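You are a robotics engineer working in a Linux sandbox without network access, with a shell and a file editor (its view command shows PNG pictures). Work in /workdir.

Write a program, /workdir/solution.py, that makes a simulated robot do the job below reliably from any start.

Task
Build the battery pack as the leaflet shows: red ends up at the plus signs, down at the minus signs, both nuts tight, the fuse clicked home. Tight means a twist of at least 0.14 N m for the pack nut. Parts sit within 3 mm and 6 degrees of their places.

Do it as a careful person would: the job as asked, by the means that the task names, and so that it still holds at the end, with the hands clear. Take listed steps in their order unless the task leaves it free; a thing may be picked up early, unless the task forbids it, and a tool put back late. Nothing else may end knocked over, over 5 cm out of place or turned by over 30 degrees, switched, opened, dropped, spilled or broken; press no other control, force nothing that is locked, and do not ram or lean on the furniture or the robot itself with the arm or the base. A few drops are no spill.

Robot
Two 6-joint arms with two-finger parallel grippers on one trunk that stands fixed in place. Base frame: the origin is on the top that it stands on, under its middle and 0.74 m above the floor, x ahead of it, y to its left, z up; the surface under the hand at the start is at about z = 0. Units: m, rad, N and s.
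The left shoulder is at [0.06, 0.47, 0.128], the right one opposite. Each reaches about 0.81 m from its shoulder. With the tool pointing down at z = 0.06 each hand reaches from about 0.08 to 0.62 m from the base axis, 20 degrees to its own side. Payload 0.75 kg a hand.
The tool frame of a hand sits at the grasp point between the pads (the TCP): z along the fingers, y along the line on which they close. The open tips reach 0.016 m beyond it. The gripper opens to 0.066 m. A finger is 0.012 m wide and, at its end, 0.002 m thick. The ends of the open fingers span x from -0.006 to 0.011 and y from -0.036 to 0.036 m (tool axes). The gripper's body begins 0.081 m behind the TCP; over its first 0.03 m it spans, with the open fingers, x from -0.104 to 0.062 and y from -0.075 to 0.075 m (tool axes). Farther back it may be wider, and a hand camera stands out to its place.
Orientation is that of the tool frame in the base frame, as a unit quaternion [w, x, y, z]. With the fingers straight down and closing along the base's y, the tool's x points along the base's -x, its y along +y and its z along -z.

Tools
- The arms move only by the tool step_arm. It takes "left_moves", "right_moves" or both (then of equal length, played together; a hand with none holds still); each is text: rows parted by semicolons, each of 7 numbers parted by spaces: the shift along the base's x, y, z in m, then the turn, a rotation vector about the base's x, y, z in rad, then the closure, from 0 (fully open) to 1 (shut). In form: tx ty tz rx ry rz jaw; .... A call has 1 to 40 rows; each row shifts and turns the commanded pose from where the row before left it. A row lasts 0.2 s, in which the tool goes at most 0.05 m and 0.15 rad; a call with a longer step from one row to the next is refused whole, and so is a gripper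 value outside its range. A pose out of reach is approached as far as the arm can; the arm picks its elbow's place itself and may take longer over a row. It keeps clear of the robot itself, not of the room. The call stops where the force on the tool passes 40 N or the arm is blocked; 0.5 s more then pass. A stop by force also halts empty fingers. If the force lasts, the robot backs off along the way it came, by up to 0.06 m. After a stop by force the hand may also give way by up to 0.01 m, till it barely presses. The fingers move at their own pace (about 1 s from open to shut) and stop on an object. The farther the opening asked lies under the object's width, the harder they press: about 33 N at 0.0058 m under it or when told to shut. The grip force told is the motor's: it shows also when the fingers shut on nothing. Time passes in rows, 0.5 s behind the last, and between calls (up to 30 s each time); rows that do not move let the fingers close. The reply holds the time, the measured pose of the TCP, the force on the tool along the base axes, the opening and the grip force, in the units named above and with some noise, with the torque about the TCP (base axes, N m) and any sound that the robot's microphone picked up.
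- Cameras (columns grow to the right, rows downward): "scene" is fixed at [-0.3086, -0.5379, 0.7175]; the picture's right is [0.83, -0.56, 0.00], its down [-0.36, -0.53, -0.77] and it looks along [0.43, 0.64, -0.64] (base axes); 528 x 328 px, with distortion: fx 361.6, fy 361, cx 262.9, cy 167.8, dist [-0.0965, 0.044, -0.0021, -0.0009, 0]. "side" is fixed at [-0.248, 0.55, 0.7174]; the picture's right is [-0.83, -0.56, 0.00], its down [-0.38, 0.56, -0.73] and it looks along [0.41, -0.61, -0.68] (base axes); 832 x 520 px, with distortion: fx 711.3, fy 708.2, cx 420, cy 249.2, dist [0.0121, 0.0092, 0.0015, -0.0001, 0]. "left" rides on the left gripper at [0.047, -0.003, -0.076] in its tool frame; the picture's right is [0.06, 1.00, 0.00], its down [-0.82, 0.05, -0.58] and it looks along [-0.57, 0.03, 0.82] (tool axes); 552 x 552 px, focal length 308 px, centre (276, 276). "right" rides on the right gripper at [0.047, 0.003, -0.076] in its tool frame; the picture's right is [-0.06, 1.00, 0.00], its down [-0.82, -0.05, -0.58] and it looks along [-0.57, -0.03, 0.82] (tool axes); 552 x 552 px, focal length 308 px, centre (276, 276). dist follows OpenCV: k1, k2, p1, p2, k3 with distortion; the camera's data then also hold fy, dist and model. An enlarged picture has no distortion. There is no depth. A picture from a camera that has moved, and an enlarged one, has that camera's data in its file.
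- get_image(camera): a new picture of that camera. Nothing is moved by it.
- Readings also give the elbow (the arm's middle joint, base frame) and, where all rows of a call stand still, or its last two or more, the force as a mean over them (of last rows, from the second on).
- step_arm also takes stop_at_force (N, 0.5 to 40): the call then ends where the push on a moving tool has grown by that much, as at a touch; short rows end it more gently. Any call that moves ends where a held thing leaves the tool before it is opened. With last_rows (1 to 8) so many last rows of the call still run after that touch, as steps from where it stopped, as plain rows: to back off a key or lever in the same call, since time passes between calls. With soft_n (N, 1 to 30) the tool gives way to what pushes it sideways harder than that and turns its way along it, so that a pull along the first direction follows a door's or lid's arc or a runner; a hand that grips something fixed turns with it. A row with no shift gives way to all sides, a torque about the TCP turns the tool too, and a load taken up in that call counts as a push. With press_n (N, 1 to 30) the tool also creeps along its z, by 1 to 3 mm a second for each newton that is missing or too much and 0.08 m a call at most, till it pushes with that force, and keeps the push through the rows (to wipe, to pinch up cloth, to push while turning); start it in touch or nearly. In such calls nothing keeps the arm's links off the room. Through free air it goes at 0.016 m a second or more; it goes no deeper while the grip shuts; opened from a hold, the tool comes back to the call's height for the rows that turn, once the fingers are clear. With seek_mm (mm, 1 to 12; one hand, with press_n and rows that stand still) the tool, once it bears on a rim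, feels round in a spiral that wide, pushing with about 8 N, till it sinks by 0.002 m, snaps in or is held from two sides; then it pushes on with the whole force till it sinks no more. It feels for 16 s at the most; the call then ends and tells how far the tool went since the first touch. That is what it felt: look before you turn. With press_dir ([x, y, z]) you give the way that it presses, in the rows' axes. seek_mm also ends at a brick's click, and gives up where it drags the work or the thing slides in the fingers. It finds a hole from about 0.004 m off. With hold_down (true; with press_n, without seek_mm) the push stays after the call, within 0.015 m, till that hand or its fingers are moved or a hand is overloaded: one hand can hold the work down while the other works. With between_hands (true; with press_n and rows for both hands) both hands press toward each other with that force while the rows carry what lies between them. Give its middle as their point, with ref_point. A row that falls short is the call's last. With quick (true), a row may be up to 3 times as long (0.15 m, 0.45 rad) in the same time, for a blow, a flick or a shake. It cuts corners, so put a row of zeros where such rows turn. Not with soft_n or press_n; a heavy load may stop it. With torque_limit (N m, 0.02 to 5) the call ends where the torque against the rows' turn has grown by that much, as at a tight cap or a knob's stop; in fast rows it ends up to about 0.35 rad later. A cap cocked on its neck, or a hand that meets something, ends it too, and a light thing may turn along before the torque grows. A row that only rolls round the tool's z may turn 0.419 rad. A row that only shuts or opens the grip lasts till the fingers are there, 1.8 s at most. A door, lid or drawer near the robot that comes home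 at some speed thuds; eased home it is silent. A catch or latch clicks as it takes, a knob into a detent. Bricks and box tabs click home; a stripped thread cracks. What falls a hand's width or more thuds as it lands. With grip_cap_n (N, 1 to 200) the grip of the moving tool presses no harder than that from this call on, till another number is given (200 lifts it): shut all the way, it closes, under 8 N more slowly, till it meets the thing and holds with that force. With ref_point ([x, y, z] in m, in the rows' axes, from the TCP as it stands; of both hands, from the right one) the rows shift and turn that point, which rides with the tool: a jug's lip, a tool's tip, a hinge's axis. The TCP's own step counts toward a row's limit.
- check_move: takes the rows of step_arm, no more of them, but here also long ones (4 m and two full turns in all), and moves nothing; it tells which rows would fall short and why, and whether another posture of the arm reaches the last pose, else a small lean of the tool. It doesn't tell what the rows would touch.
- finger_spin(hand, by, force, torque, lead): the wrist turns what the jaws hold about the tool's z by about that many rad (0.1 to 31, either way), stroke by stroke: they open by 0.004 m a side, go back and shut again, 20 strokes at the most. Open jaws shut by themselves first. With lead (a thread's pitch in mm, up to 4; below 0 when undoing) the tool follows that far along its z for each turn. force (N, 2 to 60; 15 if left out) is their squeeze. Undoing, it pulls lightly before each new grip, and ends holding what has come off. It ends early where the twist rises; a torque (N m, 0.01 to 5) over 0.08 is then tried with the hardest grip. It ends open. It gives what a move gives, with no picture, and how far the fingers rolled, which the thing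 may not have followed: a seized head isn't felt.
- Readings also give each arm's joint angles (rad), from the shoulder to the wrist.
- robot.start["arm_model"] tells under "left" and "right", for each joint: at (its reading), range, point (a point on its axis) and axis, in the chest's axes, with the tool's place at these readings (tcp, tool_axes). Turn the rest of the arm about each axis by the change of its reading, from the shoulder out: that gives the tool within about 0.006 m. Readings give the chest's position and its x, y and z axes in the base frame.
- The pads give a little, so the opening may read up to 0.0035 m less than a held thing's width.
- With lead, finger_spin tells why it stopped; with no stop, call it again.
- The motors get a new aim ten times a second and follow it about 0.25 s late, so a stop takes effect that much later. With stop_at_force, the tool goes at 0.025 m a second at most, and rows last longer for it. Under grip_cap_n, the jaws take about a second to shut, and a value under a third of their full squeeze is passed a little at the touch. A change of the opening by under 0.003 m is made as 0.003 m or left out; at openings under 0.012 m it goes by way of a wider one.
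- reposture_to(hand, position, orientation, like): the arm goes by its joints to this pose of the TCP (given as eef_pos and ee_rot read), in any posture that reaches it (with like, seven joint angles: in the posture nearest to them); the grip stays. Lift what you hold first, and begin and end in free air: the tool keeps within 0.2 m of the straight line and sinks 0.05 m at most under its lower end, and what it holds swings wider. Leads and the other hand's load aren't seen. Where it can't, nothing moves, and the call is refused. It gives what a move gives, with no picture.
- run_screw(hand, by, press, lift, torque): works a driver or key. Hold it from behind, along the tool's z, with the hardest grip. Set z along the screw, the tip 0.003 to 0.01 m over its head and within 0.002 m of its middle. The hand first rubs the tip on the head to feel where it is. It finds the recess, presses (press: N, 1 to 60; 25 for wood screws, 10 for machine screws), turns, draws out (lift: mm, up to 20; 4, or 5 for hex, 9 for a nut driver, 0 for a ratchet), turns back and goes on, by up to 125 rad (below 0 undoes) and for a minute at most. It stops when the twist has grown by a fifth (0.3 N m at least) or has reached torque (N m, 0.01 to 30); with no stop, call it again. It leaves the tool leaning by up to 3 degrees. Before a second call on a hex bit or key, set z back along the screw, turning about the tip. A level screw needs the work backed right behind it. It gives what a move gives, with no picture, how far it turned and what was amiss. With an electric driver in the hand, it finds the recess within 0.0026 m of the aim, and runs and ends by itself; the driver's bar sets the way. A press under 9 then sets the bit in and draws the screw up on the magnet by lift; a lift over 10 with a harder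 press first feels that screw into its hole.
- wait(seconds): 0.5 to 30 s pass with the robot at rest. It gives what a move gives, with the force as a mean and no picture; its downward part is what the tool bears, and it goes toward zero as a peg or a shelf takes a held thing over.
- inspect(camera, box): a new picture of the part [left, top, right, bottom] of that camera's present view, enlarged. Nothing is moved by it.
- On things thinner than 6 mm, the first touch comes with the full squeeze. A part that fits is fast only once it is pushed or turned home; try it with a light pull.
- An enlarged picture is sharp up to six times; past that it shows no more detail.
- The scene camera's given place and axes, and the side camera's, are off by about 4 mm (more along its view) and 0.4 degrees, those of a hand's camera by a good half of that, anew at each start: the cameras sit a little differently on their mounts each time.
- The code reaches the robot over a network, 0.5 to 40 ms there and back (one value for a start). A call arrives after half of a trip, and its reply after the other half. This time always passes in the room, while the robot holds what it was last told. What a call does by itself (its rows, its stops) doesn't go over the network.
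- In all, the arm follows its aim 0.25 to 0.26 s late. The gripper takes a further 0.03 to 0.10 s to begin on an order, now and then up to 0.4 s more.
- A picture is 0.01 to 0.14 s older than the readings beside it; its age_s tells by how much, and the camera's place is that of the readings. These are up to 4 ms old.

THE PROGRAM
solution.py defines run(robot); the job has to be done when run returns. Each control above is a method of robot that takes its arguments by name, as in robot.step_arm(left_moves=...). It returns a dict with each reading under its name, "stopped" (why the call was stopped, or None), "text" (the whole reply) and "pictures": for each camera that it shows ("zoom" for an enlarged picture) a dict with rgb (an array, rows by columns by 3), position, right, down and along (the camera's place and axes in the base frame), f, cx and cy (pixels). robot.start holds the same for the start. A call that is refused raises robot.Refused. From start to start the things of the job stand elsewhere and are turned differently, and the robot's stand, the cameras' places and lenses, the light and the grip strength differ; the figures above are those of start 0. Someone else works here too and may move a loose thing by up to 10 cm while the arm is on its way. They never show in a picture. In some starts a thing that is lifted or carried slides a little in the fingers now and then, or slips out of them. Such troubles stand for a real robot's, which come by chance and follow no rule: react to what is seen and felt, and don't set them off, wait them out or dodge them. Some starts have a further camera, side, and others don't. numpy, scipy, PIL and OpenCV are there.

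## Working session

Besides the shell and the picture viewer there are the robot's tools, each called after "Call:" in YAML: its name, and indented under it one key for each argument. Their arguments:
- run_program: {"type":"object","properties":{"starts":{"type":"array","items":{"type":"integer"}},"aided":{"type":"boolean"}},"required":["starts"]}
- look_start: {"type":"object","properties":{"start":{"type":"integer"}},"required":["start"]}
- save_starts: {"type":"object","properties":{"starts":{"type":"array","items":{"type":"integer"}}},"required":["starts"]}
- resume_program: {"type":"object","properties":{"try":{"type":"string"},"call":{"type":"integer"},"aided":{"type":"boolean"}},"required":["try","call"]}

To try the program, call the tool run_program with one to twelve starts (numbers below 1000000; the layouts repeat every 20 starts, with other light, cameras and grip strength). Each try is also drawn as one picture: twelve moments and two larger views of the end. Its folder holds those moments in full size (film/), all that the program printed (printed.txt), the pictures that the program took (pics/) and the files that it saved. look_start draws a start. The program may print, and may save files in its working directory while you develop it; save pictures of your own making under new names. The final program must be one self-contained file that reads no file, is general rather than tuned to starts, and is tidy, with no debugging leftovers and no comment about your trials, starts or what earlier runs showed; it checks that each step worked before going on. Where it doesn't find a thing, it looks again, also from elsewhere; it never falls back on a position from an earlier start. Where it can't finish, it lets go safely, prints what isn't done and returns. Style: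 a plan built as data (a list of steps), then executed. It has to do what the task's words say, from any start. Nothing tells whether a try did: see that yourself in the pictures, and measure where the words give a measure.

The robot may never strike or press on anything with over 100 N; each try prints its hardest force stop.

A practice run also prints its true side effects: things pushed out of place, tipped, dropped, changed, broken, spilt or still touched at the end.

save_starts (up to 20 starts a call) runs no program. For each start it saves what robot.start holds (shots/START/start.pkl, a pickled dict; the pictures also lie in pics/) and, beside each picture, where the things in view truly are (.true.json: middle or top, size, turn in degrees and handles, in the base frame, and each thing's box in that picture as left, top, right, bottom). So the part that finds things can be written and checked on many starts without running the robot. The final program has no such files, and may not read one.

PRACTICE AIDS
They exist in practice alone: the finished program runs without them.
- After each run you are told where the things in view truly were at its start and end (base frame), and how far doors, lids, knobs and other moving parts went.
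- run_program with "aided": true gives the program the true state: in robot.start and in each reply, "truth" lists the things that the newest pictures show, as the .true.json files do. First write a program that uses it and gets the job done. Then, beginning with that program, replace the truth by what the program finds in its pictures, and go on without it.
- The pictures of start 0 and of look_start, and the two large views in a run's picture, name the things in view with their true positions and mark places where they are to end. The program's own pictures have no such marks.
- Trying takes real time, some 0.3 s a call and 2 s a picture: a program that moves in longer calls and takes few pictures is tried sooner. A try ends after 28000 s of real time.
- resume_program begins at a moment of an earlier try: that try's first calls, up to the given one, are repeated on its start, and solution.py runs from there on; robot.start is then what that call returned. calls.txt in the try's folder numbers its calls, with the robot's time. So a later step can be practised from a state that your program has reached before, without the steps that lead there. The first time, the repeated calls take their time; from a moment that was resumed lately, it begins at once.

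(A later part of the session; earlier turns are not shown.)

```bash
cd /workdir/dev; ls; wc -l src/*; ls ../runs | tail -20
```

```text
board_obs.pkl
build.py
dv.py
e1.py
e2.py
e3.py
e4.py
e5.py
e6.py
e7.py
ed.py
grav.txt
hook.py
kin.py
lag.pkl
lib0.py
lib1.py
m_scene0.jpg
m_scene1.jpg
m_side0.jpg
m_side1.jpg
mont.py
p1.py
p2.py
p3.py
p4.py
p5.py
p6.py
r1.pkl
r34.pkl
r4.pkl
r7.pkl
rel.py
show.py
src
src_v1
t.png
t1.py
t10.py
t11.py
t12.py
t13.py
t14.py
t15.py
t16.py
t17.py
t18.py
t19.py
t2.png
t2.py
t20.py
t21.py
t22.py
t23.py
t24.py
t25.py
t26.py
t27.py
t28.py
t3.png
t3.py
t30.py
t31.py
t32.py
t33.py
t34.py
t35.py
t36.py
t37.py
t38.py
t4.py
t40.py
t41.py
t42.py
t43.py
t44.py
t45.py
t5.py
t6.py
t7.py
t8.py
t9.py
tile.py
tr.py
tri.py
v.py
x_a.py
x_b.py
x_nut.py
x_step.py
   111 src/a_geom.py
   222 src/b_shape.py
   157 src/c_fit.py
   119 src/d_body.py
   325 src/e_arm.py
   148 src/f_parts.py
   151 src/g_scene.py
   203 src/h_work.py
   332 src/i_hands.py
   222 src/j_job.py
  1990 total
014_start0
014_start1
014_start2
014_start4
014_start5
014_start6
015_start0
015_start1
015_start2
015_start6
016_start2
017_start2
018_start2
019_start2
020_start2
021_start2
022_start2
023_start2
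024_start2
025_start2
```

```bash
cd /workdir/dev; cat src/j_job*
```

```text
# ---------------------------------------------------------------- the job

CELL_SEATS = [Seat(CELL, (x, y, 42), np.eye(3) if is_plus(x, y) else OVER, 18.5, (0, 3, 6), 0.6) for x, y in SOCKETS]
PLATE_SEAT = Seat(PLATE, (0, 0, 78), depth=18)
BOARD_SEAT = Seat(BOARD, (0, 0, 81), depth=13.5, posts=POSTS)
NUT_SEATS = [Seat(NUT, (x, y, 94.5), depth=12.5, drops=(6,), posts=[(x, y)]) for x, y in POSTS]
FUSE_SEAT = Seat(FUSE, (0, -9, 103.5), depth=6.5, drops=(5.5,))

SPINNING = [Grasp((0, 0, 0), -EZ, spin @ EY, 9, 20, 4, 0) for spin in around(24)]
TWISTING = [Grasp((0, 0, 0), -EZ, spin @ EY, 10, 20, 4, 2.5) for spin in around(24)]
STEADYING = [Grasp((0, 0, -4), spin @ about_y(lean * DEG) @ -EZ, way * spin @ EY, 4.5, 20, 6)
             for spin in around(12) for lean in (40, 55) for way in (1, -1)]
LIGHT_HOLD = 0.0173
STROKE = 4.7
TWIST_NEEDED, TWIST_AIMED, WRIST_FRICTION = 0.14, 0.2, 0.035


class Job(Handler):
    """The steps of the leaflet."""

    def prepare(self):
        self.survey(CELL, PLATE, BOARD, FUSE)

    def awkwardness(self, T):
        """How far the holder's posts would be beyond where both arms work well."""
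        posts = apply(T, [(x * MM, y * MM, 0) for x, y in POSTS])
        spans = [norm((post - arm.chain.shoulder)[:2]) for post in posts for arm in self.arms]
        return max(0.0, max(spans) - 0.53)

    def place_holder(self, tolerance=0.0):
        """Set the holder where both hands reach all of it."""
        holder = self.holder
        if self.awkwardness(holder.pose) <= tolerance:
            return
        spots = [flat(x, y, 0, yaw_of(holder.pose) + turn * DEG) for x in np.arange(0.13, 0.32, 0.01)
                 for y in np.arange(-0.05, 0.05, 0.01) for turn in range(-90, 91, 15)]
        spots.sort(key=lambda T: 10 * self.awkwardness(T) + norm(gap_between(holder.pose, T) * (1, 1, 1, 0, 0, 0.06)))
        picks = self.picks([holder])
        for T in spots:
            if self.scene.distance(apply(raised(T, 0.005), HOLDER.skin) , [holder]).min() < 0.004:
                continue
            for _, _, arm, grasp in picks:
                if arm.chain.solve(T @ grasp.pose) is not None and self.room(arm, T @ grasp.pose, grasp.opening, [holder]) > 0:
                    trace("holder to", T[:2, 3] / MM, yaw_of(T) / DEG, "from", holder.pose[:2, 3] / MM, yaw_of(holder.pose) / DEG)  #dev
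                    self.pick(holder, arm, grasp)
                    return self.set_down(arm, T)
        raise Trouble("there is no room for the holder")

    def reaches(self, arm, T, grasps, roll=0.0):
        """The grasps of a thing at T that an arm reaches, with its wrist best at this roll: (cost, grasp), the best first."""
        ways = []
        for grasp in grasps:
            qs = [arm.chain.solve(backed(T @ grasp.pose, back)) for back in (0, STAND_OFF)]
            if all(q is not None for q in qs):
                ways.append((arm.chain.strain(qs[1]) + 0.2 * (abs(qs[1][3]) + abs(arm.chain.sign * qs[1][5] + roll)), grasp))
        return sorted(ways, key=lambda way: way[0])

    def run_down(self, seat):
        """Spin a nut down its post, with a light hold that slips where the nut meets the board."""
        nut = self.fitted(seat)
        ways = [(cost, arm, grasp) for arm in self.arms for cost, grasp in self.reaches(arm, nut.pose, SPINNING, -STROKE / 2)]
        if not ways:
            raise Trouble("the nut is out of reach")
        _, arm, grasp = min(ways, key=lambda way: way[0] + 10 * norm((way[1].tool - nut.pose)[:3, 3]))
        self.rest(self.other(arm))
        self.travel(arm, backed(nut.pose @ grasp.pose, STAND_OFF), grasp.opening)
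        home, nut.pose = nut.pose[2, 3], raised(nut.pose, seat.drops[0] / 2)
        self.move_in(arm, nut, grasp)
        for stroke in range(16):
            stopped = self.roll(arm, LIGHT_HOLD, STROKE / 2 - arm.rolled, torque_limit=0.07)
            self.roll(arm, grasp.opening, -STROKE / 2 - arm.rolled)
            self.sight(arm, nut, reach=0.005)
            trace("  stroke", stroke, stopped, (nut.pose[2, 3] - home) / MM)  #dev
            if stopped and nut.pose[2, 3] < home + 0.0025:
                self.straight(arm, raised(arm.tool, STAND_OFF))
                return self.look_at_pack(arm)
            upright = swing(arm.tool[:3, 2], -EZ) @ arm.tool[:3, :3]
            goal = pose(apply(nut.pose, grasp.pose[:3, 3]), upright)
            self.settle(arm, goal, (0, 0, TIP), within((1, 1, 1.2), (1.5, 1.5, 5)), 2)
        raise Trouble("the nut does not run down")

    def twosome(self, nut, held):
        """Which hand turns a nut and how, and how the other one steadies the pack by the nut that is held."""
        ways = [(cost + extra, arm, grasp, hold) for arm in self.arms
                for cost, grasp in self.reaches(arm, nut, TWISTING, -0.3)[:16:2]
                for extra, hold in self.reaches(self.other(arm), held, STEADYING)]
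        for least in (0.025, TRAVEL_ROOM):
            for _, arm, grasp, hold in sorted(ways, key=lambda way: way[0]):
                helper, turned = held @ hold.pose, [nut @ grasp.pose @ flat(0, 0, -back, turn) for back, turn in ((0, 0), (0, 0.7), (STAND_OFF, 0))]
                if all(Hand.at(hold.opening).shape.distance(apply(inv(helper) @ T, Hand.at(grasp.opening).skin)).min() > least for T in turned) \
                        and all(self.room(arm, backed(helper, back), hold.opening) > 0 for back in (0, STAND_OFF)):
                    return arm, grasp, hold
        raise Trouble("the hands do not both reach the pack")

    def twist(self, arm, grasp):
        """One short, hard stroke on a nut; tells the highest twist (N m) that it took, as a mean of three readings."""
        self.set_jaw(arm, 0)
        if not self.holds(arm, grasp):
            raise Trouble("the fingers missed the nut")
        start, felt = arm.tool, []
        for _ in range(7):
            self.roll(arm, 0, 0.09, 0.05)
            felt.append(-arm.tool[:3, 2] @ self.reply[arm.side + "_torque"] - WRIST_FRICTION)
            strayed = norm((arm.tool - start)[:2, 3])
            trace("   twist", arm.rolled / DEG, "lag", -arm.chain.sign * (arm.aimed - arm.read)[5] / DEG, "T", felt[-1], "strayed", strayed / MM, arm.width, self.reply[arm.side + "_grasp_force"])  #dev
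            if len(felt) > 2 and (np.mean(felt[-3:]) > TWIST_AIMED or strayed > 0.003):
                break
        self.roll(arm, grasp.opening, gap_between(arm.tool, start)[3:] @ start[:3, 2])
        return np.convolve(felt, np.ones(3) / 3, "valid").max()

    def tighten(self, seat, other_seat):
        """Turn a nut till it is tight, while the other hand keeps the pack from turning along."""
        nut, held = self.fitted(seat), self.fitted(other_seat)
        arm, grasp, hold = self.twosome(nut.pose, held.pose)
        helper = self.other(arm)
        self.travel(helper, backed(held.pose @ hold.pose, STAND_OFF), hold.opening)
        self.move_in(helper, held, hold)
        self.set_jaw(helper, LIGHT_HOLD)
        self.travel(arm, backed(nut.pose @ grasp.pose, STAND_OFF), grasp.opening, make_way=False)
        self.move_in(arm, nut, grasp)
        twists = []
        while len(twists) < 12 and max(twists, default=0) < TWIST_AIMED:
            twists.append(self.twist(arm, grasp))
            self.sight(arm, nut, reach=0.005)
            trace("  twists", np.array(twists), truly(self, "nut", "holder"))  #dev
            self.settle(arm, nut.pose @ grasp.pose, (0, 0, TIP), within((0.8, 0.8, 1), (1.5, 1.5, 5)), 3)
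        self.straight(arm, raised(arm.tool, STAND_OFF))
        self.set_jaw(helper, hold.opening)
        self.straight(helper, backed(helper.tool, STAND_OFF))
        self.rest(helper)
        self.look_at_pack(arm)
        if max(twists) < TWIST_NEEDED:
            raise Trouble("the nut does not get tight")

    def push_in(self, seat):
        """Bring the fuse and press it into its socket till it clicks."""
        if self.mishaps and self.is_in(seat):
            return
        arm = self.fetch(seat)
        for _ in range(4):
            goal, _ = self.line_up(arm, seat)
            self.enter(arm, goal, seat)
            trace(truly(self, "fuse", "holder"))  #dev
            if self.press(arm, range(15, 51, 4)) or arm.tool[2, 3] < goal[2, 3] + 0.002:
                self.view(arm); trace(truly(self, "fuse", "holder"))  #dev
                return self.leave(arm, seat)
            self.straight(arm, self.clear_over(arm, arm.tool))
        raise Trouble("the fuse does not click home")

    def finish(self):
        for arm in self.arms:
            self.rest(arm)

    def withdraw(self):
        """Let go of whatever is not being carried, and take both hands out of the way."""
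        for arm in self.arms:
            if arm.load and (arm.width < 0.002 or arm.load is self.other(arm).load):
                arm.load.sure, arm.load = arm.load is self.other(arm).load, None
            if not arm.load:
                self.set_jaw(arm, min(OPENING, arm.width + 0.012))
        for arm in self.arms:
            ways = [goal for goal in (backed(arm.tool, STAND_OFF), raised(arm.tool, STAND_OFF)) if arm.line(goal)]
            if ways and arm.tool[2, 3] < 0.22:
                self.straight(arm, ways[0])
        for arm in sorted(self.arms, key=lambda one: -one.tool[2, 3]):
            self.rest(arm)

    def recover(self):
        """Get ready to try a step again: see where everything is now, and give up a grip that has failed twice."""
        self.withdraw()
        if self.scene.floor > 0:
            return
        self.survey()
        for arm in self.arms:
            if arm.load and (self.mishaps % 2 == 0 or arm.load.kind is not self.wanted):
                self.put_aside(arm)
        if not any(arm.load for arm in self.arms):
            self.place_holder(0.02)

    def carry_out(self, words, step, *details):
        """Try a step till it works; tells whether it did."""
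        self.wanted = details[0].kind if details else None
        for self.mishaps in range(TRIES):
            try:
                if self.mishaps:
                    self.recover()
                step(self, *details)
                return True
            except Trouble as trouble:
                print(f"Trouble while trying to {words}: {trouble}.")
                trace("TROUBLE", trouble)  #dev
                pickle.dump(_LOG, open("log.pkl", "wb"))  #dev
        return False

    def give_up(self):
        """Put down what is held and take the hands away, as far as that goes."""
        for step in (self.withdraw, *(lambda arm=arm: arm.load and self.put_aside(arm) for arm in self.arms), self.finish):
            try:
                step()
            except Trouble as trouble:
                print(f"Trouble while giving up: {trouble}.")


TRIES = 7
PLAN = [("calibrate the arms", Job.calibrate), ("find the parts", Job.prepare), ("set the holder", Job.place_holder),
        *[("put in a cell", Job.slide_in, seat) for seat in CELL_SEATS],
        ("put on the contact plate", Job.slide_in, PLATE_SEAT), ("put on the board", Job.slide_in, BOARD_SEAT),
        *[step for seat in NUT_SEATS for step in (("put on a nut", Job.slide_in, seat), ("run a nut down", Job.run_down, seat))],
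        ("tighten the first nut", Job.tighten, *NUT_SEATS), ("tighten the second nut", Job.tighten, *NUT_SEATS[::-1]),
        ("push in the fuse", Job.push_in, FUSE_SEAT), ("take the hands away", Job.finish)]


def run(robot):
    job, first = resumed(robot)  #dev
    for number, step in list(enumerate(PLAN))[first:LAST]:
        checkpoint(job, number, step[0])  #dev
        if not job.carry_out(*step):
            job.give_up()
            print("Not done: " + "; ".join(words for words, *_ in PLAN[number:]) + ".")
            return
    checkpoint(job, number + 1, "end")  #dev
    print("The pack is built.")
```

```bash
cd /workdir/dev; cat src/i_hands*
```

```text
# ---------------------------------------------------------------- picking up, handing over and setting down

OVER_POSTS = 0.108


class Seat:
    """Where a part goes in the holder's frame (mm).

    It slides in by depth and may be let go by one of drops above its place; it is aimed to within aim, at the
    posts where it has any to go over.
    """

    def __init__(self, kind, position, matrix=np.eye(3), depth=0.0, drops=(0,), aim=0.4, posts=()):
        self.kind, self.pose, self.aim = kind, pose(np.array(position) * MM, matrix), aim
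        self.depth, self.drops = depth * MM, [drop * MM for drop in drops]
        self.guide = Shape(*(piece for x, y in posts for piece in post_end(x, y, 82))) if posts else None


class Handler(Traveller):
    """The robot as it takes hold of things and brings them to their seats."""

    def released(self, grasp):
        return float(np.clip(grasp.width + 0.005, 0.02, OPENING))

    def placements(self, arm, thing, grasp, grip, seat):
        """The ways to seat a thing that is held like this: (cost, turn about the seat's axis, drop), the best first."""
        ways = []
        for turn in thing.kind.turns:
            tool = level(self.holder.pose) @ seat.pose @ turn @ inv(grip)
            qs = [arm.chain.solve(raised(tool, rise)) for rise in (0, seat.depth + 0.03)] if tool[2, 2] < -0.85 else [None]
            if any(q is None for q in qs):
                continue
            for drop in seat.drops:
                room = self.room(arm, raised(tool, drop), self.released(grasp), [thing])
                if room > -0.001:
                    cost = arm.chain.strain(qs[1]) + 0.2 * abs(qs[1][5]) + drop / 0.004 + max(0.0, 1 - room / 0.002)
                    ways.append((cost, turn, drop))
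                    break
        return sorted(ways, key=lambda way: way[0])

    def picks(self, things):
        """The ways to pick up one of these things: (cost, thing, arm, grasp), the best first."""
        ways = []
        for thing, arm in itertools.product(things, self.arms):
            for grasp in thing.kind.grasps:
                tool = thing.pose @ grasp.pose
                qs = [arm.chain.solve(backed(tool, back)) for back in (0, STAND_OFF)] if tool[2, 2] < -0.7 else [None]
                if any(q is None for q in qs):
                    continue
                room = min(self.room(arm, backed(tool, back), grasp.opening, [thing]) for back in (0, 0.02))
                if room > -0.0015:
                    cost = grasp.cost + arm.chain.strain(qs[1]) + 0.2 * abs(qs[1][5]) + 2 * max(0.0, 1 - room / 0.003)
                    ways.append((cost + 2 * (1 + tool[2, 2]), thing, arm, grasp))
        return sorted(ways, key=lambda way: way[0])

    def meetings(self, giver, thing, grip, seat):
        """The ways to pass a thing to the other hand for seating: (cost, giver's tool, taker's grasp), the best first."""
        taker, ways = self.other(giver), []
        at_seat = self.holder.pose @ seat.pose
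        grasps = [grasp for grasp in thing.kind.grasps if (at_seat @ grasp.pose)[2, 2] < -0.97]
        for grasp in grasps[::max(1, len(grasps) // 8)]:
            apart = apply(grip @ grasp.pose, Hand.at(grasp.opening).skin)
            if Hand.at(grasp.opening).shape.distance(apart).min() < 0.0005:
                continue
            for x, z, heading, pitch, roll in itertools.product((0.13, 0.19, 0.25), (0.17, 0.21), (-90, -65, -115),
                                                                (90, 60, 45), range(0, 360, 45)):
                tool = looking(taker, (x, 0.02, z), heading, pitch) @ flat(0, 0, 0, roll * DEG)
                offered = tool @ inv(grasp.pose) @ inv(grip)
                mine = giver.chain.solve(offered)
                theirs = None if mine is None else taker.chain.solve(backed(tool, STAND_OFF / 2))
                if theirs is not None:
                    cost = giver.chain.strain(mine) + taker.chain.strain(theirs) + 5 * z + grasp.cost \
                        + 0.12 * np.sum(np.abs(np.r_[mine[[3, 5]], theirs[[3, 5]]]))
                    ways.append((cost, offered, grasp, tool))
        for cost, offered, grasp, tool in sorted(ways, key=lambda way: way[0])[:200]:
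            if all(arm.chain.solve(backed(T, back)) is not None
                   and self.room(arm, backed(T, back), grasp.opening, [thing]) > TRAVEL_ROOM
                   for arm, T in ((giver, offered), (taker, tool)) for back in (0, STAND_OFF)) \
                    and self.placements(taker, thing, grasp, inv(grasp.pose), seat):
                yield cost, offered, grasp

    def move_in(self, arm, thing, grasp):
        """From its stand-off, look at a thing and bring the open fingers round it."""
        for _ in range(3):
            before = thing.pose
            self.sight(arm, thing, spread=(5, 5, 5, 3, 3, 3) if self.other(arm).load is thing else None)
            if norm(gap_between(before @ grasp.pose, thing.pose @ grasp.pose)[:3]) < 0.006:
                break
            self.straight(arm, backed(thing.pose @ grasp.pose, STAND_OFF))
        goal = thing.pose @ grasp.pose
        tips, slack = (0, 0, TIP), within((1, 1, 1.2), (1, 1, 1.5))
        self.straight(arm, backed(goal, grasp.depth + 0.006))
        self.settle(arm, backed(goal, grasp.depth + 0.005), tips, 1.3 * slack, 3)
        self.straight(arm, backed(goal, 0.002), SLOW, free=False)
        for _ in range(3):
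            if norm(self.steer(arm, goal, tips, slack, free=False) / slack) < 1.6:
                break

    def close_on(self, arm, thing, grasp):
        self.move_in(arm, thing, grasp)
        self.set_jaw(arm, 0)
        trace("  closed on", str(thing), arm.side, arm.width, gap_between(arm.tool, thing.pose @ grasp.pose) * np.repeat([1e3, 57.3], 3))  #dev
        if not self.holds(arm, grasp):
            self.set_jaw(arm, grasp.opening)
            self.straight(arm, backed(arm.tool, STAND_OFF))
            thing.sure = self.other(arm).load is thing
            raise Trouble(f"the fingers missed the {thing}")
        arm.load, arm.grasp, arm.grip = thing, grasp, inv(arm.tool) @ thing.pose
        arm.grip[1, 3] = inv(grasp.pose)[1, 3]

    def holds(self, arm, grasp):
        return -0.004 < arm.width - grasp.width < 0.002

    def let_go(self, arm, opening):
        arm.load = None
        self.set_jaw(arm, opening)

    def pick(self, thing, arm, grasp):
        trace("pick", str(thing), arm.side, thing.pose[:3, 3] / MM, "yaw", yaw_of(thing.pose @ grasp.pose) / DEG)  #dev
        self.travel(arm, backed(thing.pose @ grasp.pose, STAND_OFF), grasp.opening)
        self.close_on(arm, thing, grasp)
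        self.straight(arm, raised(arm.tool, 0.03))
        if not self.holds(arm, grasp):
            raise Trouble(f"the {thing} slipped out")

    def hand_over(self, giver, seat):
        taker, thing = self.other(giver), giver.load
        _, offered, grasp = next(self.meetings(giver, thing, giver.grip, seat), (None, None, None))
        if grasp is None:
            raise Trouble(f"the {thing} cannot be handed over")
        trace("hand over", offered[:3, 3] / MM, offered[:3, 2], giver.chain.solve(offered) / DEG, taker.chain.solve(offered @ giver.grip @ grasp.pose) / DEG)  #dev
        self.travel(giver, offered)
        self.travel(taker, backed(thing.pose @ grasp.pose, STAND_OFF), grasp.opening, make_way=False)
        self.close_on(taker, thing, grasp)
        self.let_go(giver, giver.grasp.opening)
        self.straight(giver, backed(giver.tool, STAND_OFF))
        return taker

    def fetch(self, seat):
        """Get a part for a seat into a hand that can put it there."""
        arm = next((arm for arm in self.arms if arm.load), None)
        if arm is None:
            if not self.scene.found(seat.kind):
                self.survey(seat.kind)
            if not seat.kind.round and self.scene.found(seat.kind):
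                self.uncover(self.scene.found(seat.kind)[0])
            picks = self.picks(self.scene.found(seat.kind))
            picks.sort(key=lambda way: way[0] + 10 * norm((way[1].pose - self.holder.pose)[:2, 3]))
            tried = {}
            for way in picks:
                _, thing, arm, grasp = way
                key = (arm, round((seat.pose @ grasp.pose)[2, 2], 1), None if thing.kind.round else grasp)
                if key not in tried:
                    tried[key] = way, bool(self.placements(arm, thing, grasp, inv(grasp.pose), seat))
            direct = (way for way, seats in tried.values() if seats)
            passed = (way for way in picks[:6] if any(self.meetings(way[2], way[1], inv(way[3].pose), seat)))
            _, thing, arm, grasp = next(itertools.chain(direct, passed), (None,) * 4)
            if thing is None:
                raise Trouble(f"no {seat.kind.name} can be picked up")
            self.pick(thing, arm, grasp)
        if not self.placements(arm, arm.load, arm.grasp, arm.grip, seat):
            arm = self.hand_over(arm, seat)
        return arm

    def set_down(self, arm, T):
        """Put the load down at a pose on the table."""
        thing = arm.load
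        self.travel(arm, raised(T @ inv(arm.grip), 0.02))
        self.straight(arm, raised(T @ inv(arm.grip), -0.002), SLOW, free=False)
        self.let_go(arm, arm.grasp.opening)
        thing.pose = T
        self.straight(arm, backed(arm.tool, STAND_OFF + 0.01))
        self.sight(arm, thing)

    def put_aside(self, arm):
        """Put the load down on the bare table, at the nearest place with room all round."""
        thing, ways = arm.load, []
        rest = max((rests[0] for rests in thing.kind.rests), key=lambda T: T[2, :3] @ thing.pose[2, :3])
        upright = swing(thing.pose[:3, :3] @ rest[2, :3], EZ) @ thing.pose[:3, :3]
        height = -(thing.shape.corners @ upright[2]).min()
        for x, y, turn in itertools.product(np.arange(0, 0.45, 0.02), np.arange(-0.38, 0.39, 0.02), range(-90, 91, 30)):
            T = pose((x, y, height), about_z(turn * DEG) @ upright)
            ways.append((norm(T[:2, 3] - thing.pose[:2, 3]) + abs(turn) / 3000, T))
        ground = thing.kind.skin[::5]
        for _, T in sorted(ways, key=lambda way: way[0]):
            points, tool = apply(T, ground) * (1, 1, 0) + (0, 0, 0.008), T @ inv(arm.grip)
            if self.scene.distance(points, [thing], floor=False).min() < 0.015 or norm(T[:2, 3] - self.holder.pose[:2, 3]) < 0.15:
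                continue
            qs = [arm.chain.solve(raised(tool, rise)) for rise in (0, 0.06)]
            if all(q is not None and arm.chain.strain(q) < 0.3 for q in qs) \
                    and self.room(arm, raised(tool, 0.004), arm.grasp.opening, [thing]) > 0:
                trace("aside", str(thing), T[:3, 3] / MM)  #dev
                return self.set_down(arm, T)
        raise Trouble(f"there is no room to put down the {thing}")

    def uncover(self, thing):
        """Put aside whatever lies on a thing."""
        lifted = np.vstack([apply(raised(thing.pose, rise), thing.kind.skin) for rise in (0.006, 0.012, 0.02)])
        for other in [other for kind in LOOSE for other in self.scene.found(kind) if other is not thing]:
            if other.shape.distance(apply(inv(other.pose), lifted)).min() < -0.0005 and other.corners[:, 2].max() > thing.corners[:, 2].max():
                for _, _, arm, grasp in self.picks([other])[:1]:
                    self.pick(other, arm, grasp)
                    self.sight_load(arm)
                    self.put_aside(arm)

    def clear_over(self, arm, tool):
        """A tool pose raised so far that the load passes over the holder's posts."""
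        return raised(tool, OVER_POSTS - apply(tool @ arm.grip, arm.load.shape.corners)[:, 2].min())

    def line_up(self, arm, seat):
        """From above its seat, measure the holder and the grip; tells the seated tool pose and the drop."""
        thing, holder = arm.load, self.holder
        _, turn, _ = self.seatings(arm, seat)[0]
        over, views = self.clear_over(arm, holder.pose @ seat.pose @ turn @ inv(arm.grip)), []
        for x, y in itertools.product((0, 0.03, -0.03, -0.06), (0, 0.035, -0.035, 0.07, -0.07, 0.1, -0.1)):
            tool = shifted(over, level(over)[:3, :3] @ (x, y, 0))
            if arm.chain.solve(tool) is not None and self.room(arm, tool, arm.width, load=(thing, arm.grip)) > TRAVEL_ROOM:
                view = arm.outlook(tool, [(thing.shape, tool @ arm.grip)])
                edges = [len(view.outline(shape, holder.pose)[0]) for shape in (holder.shape, seat.guide) if shape]
                views.append((np.sum(np.log1p(edges)) - 5 * norm((x, y)), tool))
        self.travel(arm, max(views, key=lambda pair: pair[0], default=(0, over))[1])
        self.sight_load(arm)
        self.sight(arm, holder)
        base = holder.pose
        if seat.guide:
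            view = self.view(arm, apply(base, seat.guide.corners)).behind(self.scene.cover(holder))
            found = refine(view, seat.guide, [base], 0.002, (1, 1, 0.1, 0.05, 0.05, 0.05))
            trace("  guide", found.share, found.count, six_of(inv(base) @ found.pose) * np.repeat([1e3, 57.3], 3))  #dev
            keep("guide", view, [(seat.guide, found.pose)])  #dev
            base = found.pose if found.merit > SEEN else base
        _, turn, drop = min(self.seatings(arm, seat), key=lambda way: way[0] + 3 * norm(rotvec((way[1] @ inv(turn))[:3, :3])))
        return base @ seat.pose @ turn @ inv(arm.grip), drop

    def seatings(self, arm, seat):
        ways = self.placements(arm, arm.load, arm.grasp, arm.grip, seat)
        if not ways:
            raise Trouble(f"the {arm.load} sits badly in the fingers")
        return ways

    def enter(self, arm, goal, seat):
        """Come down to where the load begins to slide in, and a little into its seat; tells if it went in."""
        seated, rim = goal @ arm.grip, raised(goal, seat.depth)
        lead = apply(inv(goal), np.r_[seated[:2, 3], apply(seated, arm.load.shape.corners)[:, 2].min()])
        slack = within((seat.aim, seat.aim, 1.5), (0.6, 0.6, 0.4 if arm.load.shape.radius > 0.05 else 1.5))
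        self.straight(arm, self.clear_over(arm, goal))
        self.straight(arm, raised(rim, 0.012))
        for height in (0.008, 0.005):
            self.steer(arm, raised(rim, height), lead, slack)
        self.settle(arm, raised(rim, 0.0035), lead, slack, 8)
        trace("  over", gap_between(arm.tool @ pose(lead), raised(rim, 0.0035) @ pose(lead)) * np.repeat([1e3, 57.3], 3))  #dev
        self.steer(arm, raised(rim, -0.002), lead, slack, free=False)
        way = min(0.008, seat.depth - seat.drops[0] + 0.001)
        if way > 0.003:
            self.straight(arm, raised(pose(np.r_[arm.tool[:2, 3], rim[2, 3]], arm.tool[:3, :3]), -way), SLOW, free=False)
        trace("  entered", gap_between(arm.tool @ pose(lead), raised(rim, -way) @ pose(lead)) * np.repeat([1e3, 57.3], 3))  #dev
        return arm.tool[2, 3] < rim[2, 3] - way / 2

    def slide_in(self, seat):
        """Bring a part, slide it into its seat, let go and see that it sits."""
        if self.mishaps and self.is_in(seat):
            return
        arm = self.fetch(seat)
        thing = arm.load
        for _ in range(4):
            goal, drop = self.line_up(arm, seat)
            was = arm.grip
            if self.enter(arm, goal, seat):
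                self.straight(arm, raised(goal, drop), SLOW, free=False)
                trace("  down", drop, gap_between(arm.tool, raised(goal, drop)) * np.repeat([1e3, 57.3], 3))  #dev
                self.sight_load(arm)
                trace("  held at", six_of(inv(goal @ was) @ thing.pose) * np.repeat([1e3, 57.3], 3))  #dev
                if thing.pose[2, 3] < (goal @ was)[2, 3] + (seat.depth + 2 * drop) / 3 and angle_between(thing.pose[:3, 2], (goal @ was)[:3, 2]) < 5 * DEG:
                    break
            keep("stuck", self.view(arm), [])  #dev
            self.straight(arm, self.clear_over(arm, arm.tool))
        else:
            raise Trouble(f"the {thing} does not go in")
        self.leave(arm, seat)

    def leave(self, arm, seat):
        """Let go of a part in its seat and see that it sits."""
        thing = arm.load
        self.let_go(arm, self.released(arm.grasp))
        self.straight(arm, raised(arm.tool, seat.depth + 0.025))
        self.set_jaw(arm, OPENING)
        thing.pose = self.holder.pose @ seat.pose
        view = self.view(arm, np.vstack([self.holder.corners, thing.corners]))
        self.sight(arm, self.holder, view)
        if not self.sits(arm, thing, seat, view):
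            raise Trouble(f"the {thing} does not sit")

    def sits(self, arm, thing, seat, view):
        """Tells if a picture shows a part in its seat; from then on it counts as a piece of the holder."""
        target = self.holder.pose @ seat.pose
        thing.pose = target
        self.sight(arm, thing, view, spread=(2, 2, 8, 2, 2, 2))
        off = gap_between(target, thing.pose)
        trace("  seated", off * np.repeat([1e3, 57.3], 3))  #dev
        if norm(off[:2]) > 0.004 or not -0.004 < off[2] < seat.drops[0] + 0.003 or norm(off[3:5]) > 5 * DEG:
            return False
        self.holder.kind = self.holder.kind.joined(thing.kind, seat.pose)
        self.scene.things.remove(thing)
        return True

    def look_at_pack(self, arm):
        """Measure the holder from above."""
        above = [pose(self.holder.pose[:3, 3] + 0.17 * EZ, fingers_down(yaw * DEG)) for yaw in range(0, 360, 30)]
        ways = [(norm(q - arm.joints), T) for T in above if (q := arm.chain.solve(T)) is not None]
        if not ways:
            raise Trouble("the holder is out of reach")
        self.travel(arm, min(ways, key=lambda way: way[0])[1], None if arm.load else OPENING)
        self.sight(arm, self.holder, reach=0.015)

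    def is_in(self, seat):
        """After a mishap, see whether a part has got into its seat all the same."""
        place = (self.holder.pose @ seat.pose)[:2, 3]
        things = [thing for thing in self.scene.all(seat.kind) if not thing.sure or norm(thing.pose[:2, 3] - place) < 0.02]
        if not things or any(arm.load for arm in self.arms):
            return False
        arm, thing = self.left if place[1] > 0 else self.right, max(things, key=lambda one: one.sure)
        self.look_at_pack(arm)
        try:
            return self.sits(arm, thing, seat, self.view(arm, self.holder.corners))
        except Trouble:
            thing.pose = None
            return False

    def fitted(self, seat):
        """The part in a seat, as a thing by itself."""
        thing = Thing(seat.kind)
        thing.pose = self.holder.pose @ seat.pose
        return thing
```

```bash
cd /workdir/dev; cat src/h_work* src/g_scene*
```

```text
# ---------------------------------------------------------------- travelling and looking

STAND_OFF = 0.04
FITTED = (4, 4, 3, 0.3, 0.3, 0.3)
TRAVEL_ROOM, WIDE_ROOM = 0.006, 0.02
# Places to look from, for the left hand (the right one's are mirrored): position, yaw and pitch in degrees.
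OVERVIEWS = [((0.25, 0.18, 0.3), 0, 0), ((0.07, 0.18, 0.3), 0, 0)]
SIDE_VIEWS = [((0.16, 0.27, 0.2), -70, 10), ((0.3, 0.27, 0.22), -110, 10), ((0.2, 0.04, 0.22), 60, 0),
              ((0.1, 0.1, 0.24), -130, 0), ((0.3, 0.36, 0.25), 0, 0), ((0.0, 0.22, 0.25), -150, 0)]
HOLDER_VIEWS = [((0.0, 0.12, 0.155), -90, 34), ((0.03, 0.07, 0.16), -126, 0), ((-0.06, 0.04, 0.16), -23, 0)]


def backed(T, distance):
    return T @ pose((0, 0, -distance))


def raised(T, height):
    return shifted(T, height * EZ)


def level(T):
    return flat(*T[:2, 3], 0, yaw_of(T))


def looking(arm, position, yaw, pitch, origin=(0, 0, 0)):
    """A tool pose with the fingers down, leaning forward by pitch, mirrored for the right hand."""
    sign = arm.chain.sign
    return pose(np.array(position) * (1, sign, 1) + origin,
                about_z(sign * yaw * DEG) @ about_y(-pitch * DEG) @ fingers_down(0))


class Traveller(Body):
    """The robot with what it knows of the table: it finds clear ways and looks for things."""

    def __init__(self, robot):
        super().__init__(robot)
        self.scene = Scene()
        self.holder, self.mishaps = self.scene.holder, 0

    def room(self, arm, tool, width, without=(), load=None, apart=None):
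        """The spare room round a hand at a tool pose, and round a load given as (thing, grip).

        apart is the other hand as (tool pose, width); without it that hand is taken to be out of the way.
        """
        hand = Hand.at(width)
        points, needs = hand.skin, hand.room
        if load:
            points = np.vstack([points, apply(load[1], load[0].kind.skin)])
            needs, without = np.r_[needs, np.zeros(len(load[0].kind.skin))], (*without, load[0])
        points = apply(tool, points)
        distance = self.scene.distance(points, without)
        if apart:
            distance = np.minimum(distance, Hand.at(apart[1]).shape.distance(apply(inv(apart[0]), points)))
        return float(np.min(distance - needs))

    def room_at(self, arm, q, width):
        other, load = self.other(arm), (arm.load, arm.grip) if arm.load else None
        return self.room(arm, arm.chain.tool(q), width, load=load, apart=(other.tool, other.width))

    def routes(self, arm, goal):
        """Ways to some joint angles: direct, by way of higher places, and by way of the arm's resting place."""
        yield [arm.sweep(goal)]
        here, there = arm.tool, arm.chain.tool(goal)
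        for by_rest, height in itertools.product((0, 1), (0.1, 0.14, 0.18, 0.23, 0.3)):
            up = arm.line(raised(here, max(0.0, height - here[2, 3])))
            down = arm.line(raised(there, max(0.0, height - there[2, 3])), goal)
            if up and down:
                stops = [up[-1], *[self.resting(arm)] * by_rest, down[-1]]
                paths = [up, *(arm.sweep(b, a) for a, b in zip(stops, stops[1:])), down[::-1]]
                yield [path for path in paths if np.abs(path[-1] - path[0]).max() > 0.004] or paths

    def travel(self, arm, goal, opening=None, make_way=True):
        """Take a hand to a pose by a clear way, its empty fingers going to an opening; the other hand makes way."""
        q = arm.chain.solve(goal)
        if q is None:
            raise Trouble(f"the {arm.side} arm does not reach")
        other, width = self.other(arm), max(arm.width, opening or 0)
        if make_way and (norm((other.tool - goal)[:2, 3]) < 0.25 or other.tool[1, 3] * other.chain.sign < 0.08):
            self.rest(other)
        ends = [(arm.chain.tool(end), min(TRAVEL_ROOM, self.room_at(arm, end, width) - 0.001)) for end in (arm.joints, q)]

        def needed(stop, most):
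            tool = arm.chain.tool(stop)
            return min(most, *(room + 0.15 * max(0.0, norm((tool - T)[:3, 3]) - 0.02) for T, room in ends))

        for most in (WIDE_ROOM, TRAVEL_ROOM):
            for route in self.routes(arm, q):
                if all(self.room_at(arm, stop, width) >= needed(stop, most) for path in route for stop in path[1:]):
                    if opening:
                        arm.jaw = 1 - opening / OPENING
                    return self.follow({arm: route})
        raise Trouble(f"no way is clear for the {arm.side} hand")

    def resting(self, arm):
        return arm.chain.solve(looking(arm, (0.15, 0.28, 0.24), -40, 0))

    def rest(self, arm):
        if np.abs(arm.joints - self.resting(arm)).max() > 0.1:
            self.travel(arm, arm.chain.tool(self.resting(arm)), make_way=False)

    def tour(self, places, arms):
        """Pictures from each place that an arm can get to."""
        for place, arm in itertools.product(places, arms):
            try:
                self.travel(arm, looking(arm, *place), None if arm.load else OPENING)
            except Trouble:
                continue
            yield arm, self.view(arm)

    def sight_fingers(self, calibration, arm, view):
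        edges, bare, along = finger_edges(arm.width), copy.copy(view), view.camera[:3, 2]
        bare.cover = []
        guesses = snap(bare, edges, [shifted(arm.tool, along * depth * MM) for depth in (-6, -3, 0, 3, 6)], 0.008, along)
        found = best_of(fit(bare, edges, T, (4, 4, 4, 0.3, 0.3, 0.3), arm.tool) for T in guesses)
        keep("fingers", bare, [(edges, found.pose)])  #dev
        if found.share > 0.8:
            calibration.add_fingers(arm, view, found)

    def calibrate(self):
        """Find the arms' true joint angles and cameras from pictures of their fingers and of the holder."""
        calibration, holder, rough = Calibration(self.arms), self.holder, (30, 30, 20, 4, 4, 20)
        holder.sure = False
        for arm, view in self.tour(OVERVIEWS + SIDE_VIEWS, self.arms):
            if not calibration.has_fingers(arm):
                self.sight_fingers(calibration, arm, view)
            self.scene.search([view], HOLDER, rough)
            if holder.sure and all(map(calibration.has_fingers, self.arms)):
                break
        else:
            raise Trouble("the holder or the fingers are not seen")
        holder.pose, misfit = level(holder.pose), np.inf
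        for arm in self.arms:
            reach = 0.05
            for place in HOLDER_VIEWS:
                self.travel(arm, looking(arm, *place, origin=holder.pose[:3, 3]))
                view = self.view(arm, np.vstack([holder.corners + step * reach for step in (EX + EY, -EX - EY, EX - EY, EY - EX)]))
                found = refine(view, holder.shape, [holder.pose @ flat(0, 0, 0, turn * DEG) for turn in range(-8, 9, 4)], reach, rough)
                keep("calibrate", view, [(holder.shape, found.pose)])  #dev
                if found.merit < 0.55:
                    raise Trouble("the holder is not where it was")
                calibration.add(arm, view, found)
                misfit, holder.pose, reach = calibration.solve(), calibration.thing, 0.02
                trace("  calibrate", arm.side, found.share, found.count, "misfit", misfit, arm.offsets / DEG, holder.pose[:2, 3] / MM)  #dev
        if misfit > 6:
            raise Trouble("the pictures of the holder disagree")

    def survey(self, *wanted):
        """Find all things anew; look on from other places while one of the wanted kinds is not found."""
        scene, held = self.scene, [arm.load for arm in self.arms]
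        for thing in scene.things:
            thing.sure = thing in held or (thing.sure and thing.kind in WHITE_THINGS)
        views = [view for _, view in self.tour(OVERVIEWS, self.arms)]
        if not all(map(scene.found, WHITE_THINGS)):
            scene.find_white_things(views)
        others = self.tour(SIDE_VIEWS, self.arms[::-1])
        while views:
            for kind in (self.holder.kind, *LOOSE):
                scene.search(views, kind)
            for view in views:  #dev
                keep("survey", view, [(t.shape, t.pose) for t in scene.things if t.sure])  #dev
            lacking = [kind for kind in wanted if len(scene.found(kind)) < len(scene.all(kind))]
            views = [view for _, view in itertools.islice(others, 1 if lacking or not self.holder.sure else 0)]
        if not self.holder.sure or not scene.found(LEAFLET):
            raise Trouble("the holder or the leaflet is not seen")
        scene.floor = 0.0

    def sight(self, arm, thing, view=None, reach=0.008, spread=None):
        """Measure from near by where a thing lies."""
        kind, last = thing.kind, level(thing.pose) if thing is self.holder else thing.pose
        view = view or self.view(arm, thing.corners)
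        view = view.behind(self.scene.cover(thing if thing in self.scene.things else self.holder))
        guesses = [pose(last[:3, 3], about_z(turn * DEG) @ last[:3, :3]) for turn in (0, -3, 3, -7, 7)[:1 if kind.round else 5]]
        spread = spread or (kind.spread if thing in self.scene.things else FITTED)
        found = refine(view, kind.shape, guesses, reach, spread)
        if found.merit < 0.65:
            found = best_of([found, refine(view, kind.shape, [*guesses, found.pose], max(2 * reach, kind.reach), spread)])
        trace("  sight", str(thing), found.share, found.count, "moved", gap_between(thing.pose, found.pose) * np.repeat([1e3, 57.3], 3), found.pose[:3, 3] / MM)  #dev
        keep("sight " + str(thing), view, [(kind.shape, found.pose)])  #dev
        thing.sure = found.merit > 0.4
        if not thing.sure:
            self.scene.misses.append((kind, last[:2, 3]))
            raise Trouble(f"the {thing} is not where it was")
        thing.pose = found.pose
        for holding in self.arms:
            if holding.load is thing:
                holding.grip = inv(holding.tool) @ found.pose
        return found

    def sight_load(self, arm):
        """Measure how a thing sits in the fingers."""
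        thing = arm.load
        view, tool = self.view(arm, thing.corners).behind(self.scene.cover(thing)), arm.tool
        pinch, found = tool @ pose((0, 0, TIP - arm.grasp.depth / 2)), Fit(thing.pose)
        for reach, turns in ((0.002, (0,)), (0.012, range(-30, 31, 5))):
            guesses = [pinch @ pose(matrix=about_y(turn * DEG)) @ inv(pinch) @ thing.pose for turn in turns]
            found = best_of([found, refine(view, thing.shape, guesses, reach, (2, 2, 0.5, 1.5, 1, 3), tool[:3, [2, 0, 1]])])
            if found.merit > 0.55:
                break
        trace("  in hand", str(thing), found.share, found.count, "off", (np.kron(np.eye(2), tool[:3, :3].T) @ gap_between(thing.pose, found.pose)) * np.repeat([1e3, 57.3], 3), arm.width)  #dev
        keep("in hand " + str(thing), view, [(thing.shape, found.pose)])  #dev
        if found.merit < 0.35:
            raise Trouble(f"the {thing} is not seen in the fingers")
        thing.pose, arm.grip = found.pose, inv(arm.tool) @ found.pose
# ---------------------------------------------------------------- finding the things

SEEN, PLAINLY_SEEN = 0.5, 0.8


class Thing:
    """A thing, where it was last seen (pose), and whether it is still taken to be there (sure)."""

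    def __init__(self, kind):
        self.kind, self.pose, self.sure = kind, None, False

    def __str__(self):
        return self.kind.name

    @property
    def shape(self):
        return self.kind.shape

    @property
    def corners(self):
        return apply(self.pose, self.shape.corners)


def on_table(points):
    return (np.abs(points[..., 1]) < 0.55) & (points[..., 0] > -0.25) & (points[..., 0] < 0.62)


def spots(view, kind):
    """Where on the table the kind's colours show together, the largest patches first (pixels)."""
    hue, saturation, value = cv2.split(cv2.cvtColor(view.blurred(0.6) / 255, cv2.COLOR_RGB2HSV))
    size = kind.reach * view.scale(view.on_level(view.centre * (1, 0.5), 0))
    masks = [((hue - first) % 360 < last - first) & (saturation > least) & (value > 0.12)
             for first, last, least in map(HUES.get, kind.colours)]
    mass = np.min([cv2.GaussianBlur(mask.astype(np.float32), (0, 0), max(0.4 * size, 1.0)) for mask in masks], axis=0)
    peaks = np.argwhere((mass >= cv2.dilate(mass, np.ones((5, 5)))) & (mass > 0.2 / len(masks) ** 2))
    peaks = peaks[np.argsort(-mass[tuple(peaks.T)])][:, ::-1].astype(float)
    places = view.on_level(peaks, apply(kind.rests[0][0], kind.mark)[2] if kind.reach > 0.02 else 0.01)
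    margin = 0.005 * np.array([EX, -EX, EY, -EY, 0 * EX]) * (kind.reach < 0.02)
    chosen = []
    for pixel in peaks[np.all([view.shows(places + step) for step in margin], axis=0) & on_table(places)]:
        if all(norm(pixel - other) > size for other in chosen):
            chosen.append(pixel)
    return chosen


def refine(view, shape, guesses, reach, spread, axes=np.eye(3)):
    """The best fit of a shape that lies within reach of one of the guessed poses, square to the axes' z."""
    fits = []
    for T in snap(view, shape, guesses, reach, axes[:, 2])[:2]:
        wide = np.clip(0.003 * view.scale(T[:3, 3]), 4, 14)
        fits.append((fit(view, shape, T, spread, reaches=(*np.geomspace(wide, 2, 5), 2), axes=axes), T))
    found, T = max(fits, key=lambda pair: pair[0].merit, default=(Fit(guesses[0]), None))
    if min(spread[3:5]) >= 4 and found.share > 0.2:
        found = polish(view, shape, found, spread, T, [spread[3] * share for share in (1.0, 0.45, 0.2)])
    return found


def identify(view, kind, pixel, spread):
    """The best fit of a kind of thing whose colours show at this pixel."""
    fits = []
    for rest in kind.rests:
        marks = [apply(T, kind.mark) for T in rest]
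        guesses = [shifted(T, view.on_level(pixel, mark[2]) - mark) for T, mark in zip(rest, marks)]
        fits.append(refine(view, kind.shape, guesses, kind.reach, spread))
    found = best_of(fits)
    if 0.3 < found.merit < PLAINLY_SEEN:
        found = best_of([found, refine(view, kind.shape, [found.pose], kind.reach, spread)])
    return found if found.count > 25 else Fit(found.pose)


def find_white(views, kind):
    """The best fit of a large white thing, tried where the table looks whitest."""
    fits = []
    grid = np.array([(x, y, 0) for x in np.arange(0.05, 0.6, 0.03) for y in np.arange(-0.36, 0.37, 0.03)])
    for view in views:
        if kind is LEAFLET:
            places = [(x, y, 0) for x in np.arange(0.25, 0.56, 0.075) for y in np.arange(-0.2, 0.21, 0.1)]
        else:
            whiteness = view.sample(view.project(grid)[None], 18.0)[0] @ WHITE
            places = [grid[np.argmax(whiteness * view.shows(grid))]]
        guesses = [shifted(T, place) for place in places for T in kind.rests[0][1::3]]
        guesses = [T for T in guesses if view.exposure(kind.shape, T) > 0.3]
        for T in snap(view, kind.shape, guesses, 0.07)[:2] if guesses else ():
            turned = [T @ flat(0, 0, 0, turn * DEG) for turn in range(-8, 9, 2)]
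            fits.append(refine(view, kind.shape, turned, 0.015, kind.spread))
    return max(fits, key=lambda found: found.share * np.sqrt(found.count), default=Fit(np.eye(4)))


class Scene:
    """What is known of the things on the table.

    Anything unknown lies below floor; misses lists (kind, place) wherever a near look did not find a thing.
    """

    def __init__(self):
        self.things = [Thing(kind) for kind in (*WHITE_THINGS, HOLDER, *LOOSE) for _ in range(kind.count)]
        self.holder, self.floor, self.misses = self.all(HOLDER)[0], 0.1, []

    def all(self, kind):
        return [thing for thing in self.things if thing.kind is kind]

    def found(self, kind):
        return [thing for thing in self.all(kind) if thing.sure]

    def cover(self, *without):
        return [(FIXTURES, np.eye(4))] + [(thing.shape, thing.pose) for thing in self.things if thing.sure
                                          and thing not in without and thing.kind not in (CELL_TRAY, LID_TRAY)]

    def distance(self, points, without=(), floor=True):
        """How far each point is from the table and the things on it."""
        distance = np.minimum(points[:, 2] - self.floor if floor else np.inf, FIXTURES.distance(points))
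        for thing in self.things:
            if thing not in without and thing.pose is not None:
                distance = np.minimum(distance, thing.shape.distance(apply(inv(thing.pose), points)))
        return distance

    def find_white_things(self, views):
        for kind in WHITE_THINGS:
            cover = [(thing.shape, thing.pose) for thing in self.things if thing.sure and thing.kind is not kind]
            found, (thing,) = find_white([view.behind(cover) for view in views], kind), self.all(kind)
            trace("  white", kind.name, found.share, found.count, found.pose[:3, 3] / MM, yaw_of(found.pose) / DEG)  #dev
            if found.merit > SEEN:
                thing.pose, thing.sure = found.pose, True

    def likeliest(self, views, kind, spread, tried):
        """The best fit of a kind wherever its colours show and no known thing accounts for that."""
        fits = []
        for view in views:
            free = view.behind(self.cover())
            for pixel in spots(free, kind)[:kind.count + 3]:
                if (view, *pixel) not in tried:
                    tried[(view, *pixel)] = identify(free, kind, pixel, spread)
                    found = tried[(view, *pixel)]  #dev
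                    trace("  try", kind.name, pixel, found.merit, found.count, found.pose[:3, 3] / MM, found.pose[2, 2])  #dev
                found = tried[(view, *pixel)]
                doubts = sum(of is kind and norm(found.pose[:2, 3] - place) < 0.012 for of, place in self.misses)
                fits.append((found.merit - 0.15 * doubts, found.pose))
                if fits[-1][0] > PLAINLY_SEEN:
                    return fits[-1]
        return max(fits, key=lambda pair: pair[0], default=(0, None))

    def search(self, views, kind, spread=None):
        """Look for the missing things of a kind."""
        tried = {}
        while missing := [thing for thing in self.all(kind) if not thing.sure]:
            merit, T = self.likeliest(views, kind, spread or kind.spread, tried)
            if merit < SEEN:
                return
            thing = min(missing, key=lambda one: 0.1 if one.pose is None else norm((one.pose - T)[:3, 3]))
            thing.pose, thing.sure = T, True
            thing.merit = merit  #dev
```

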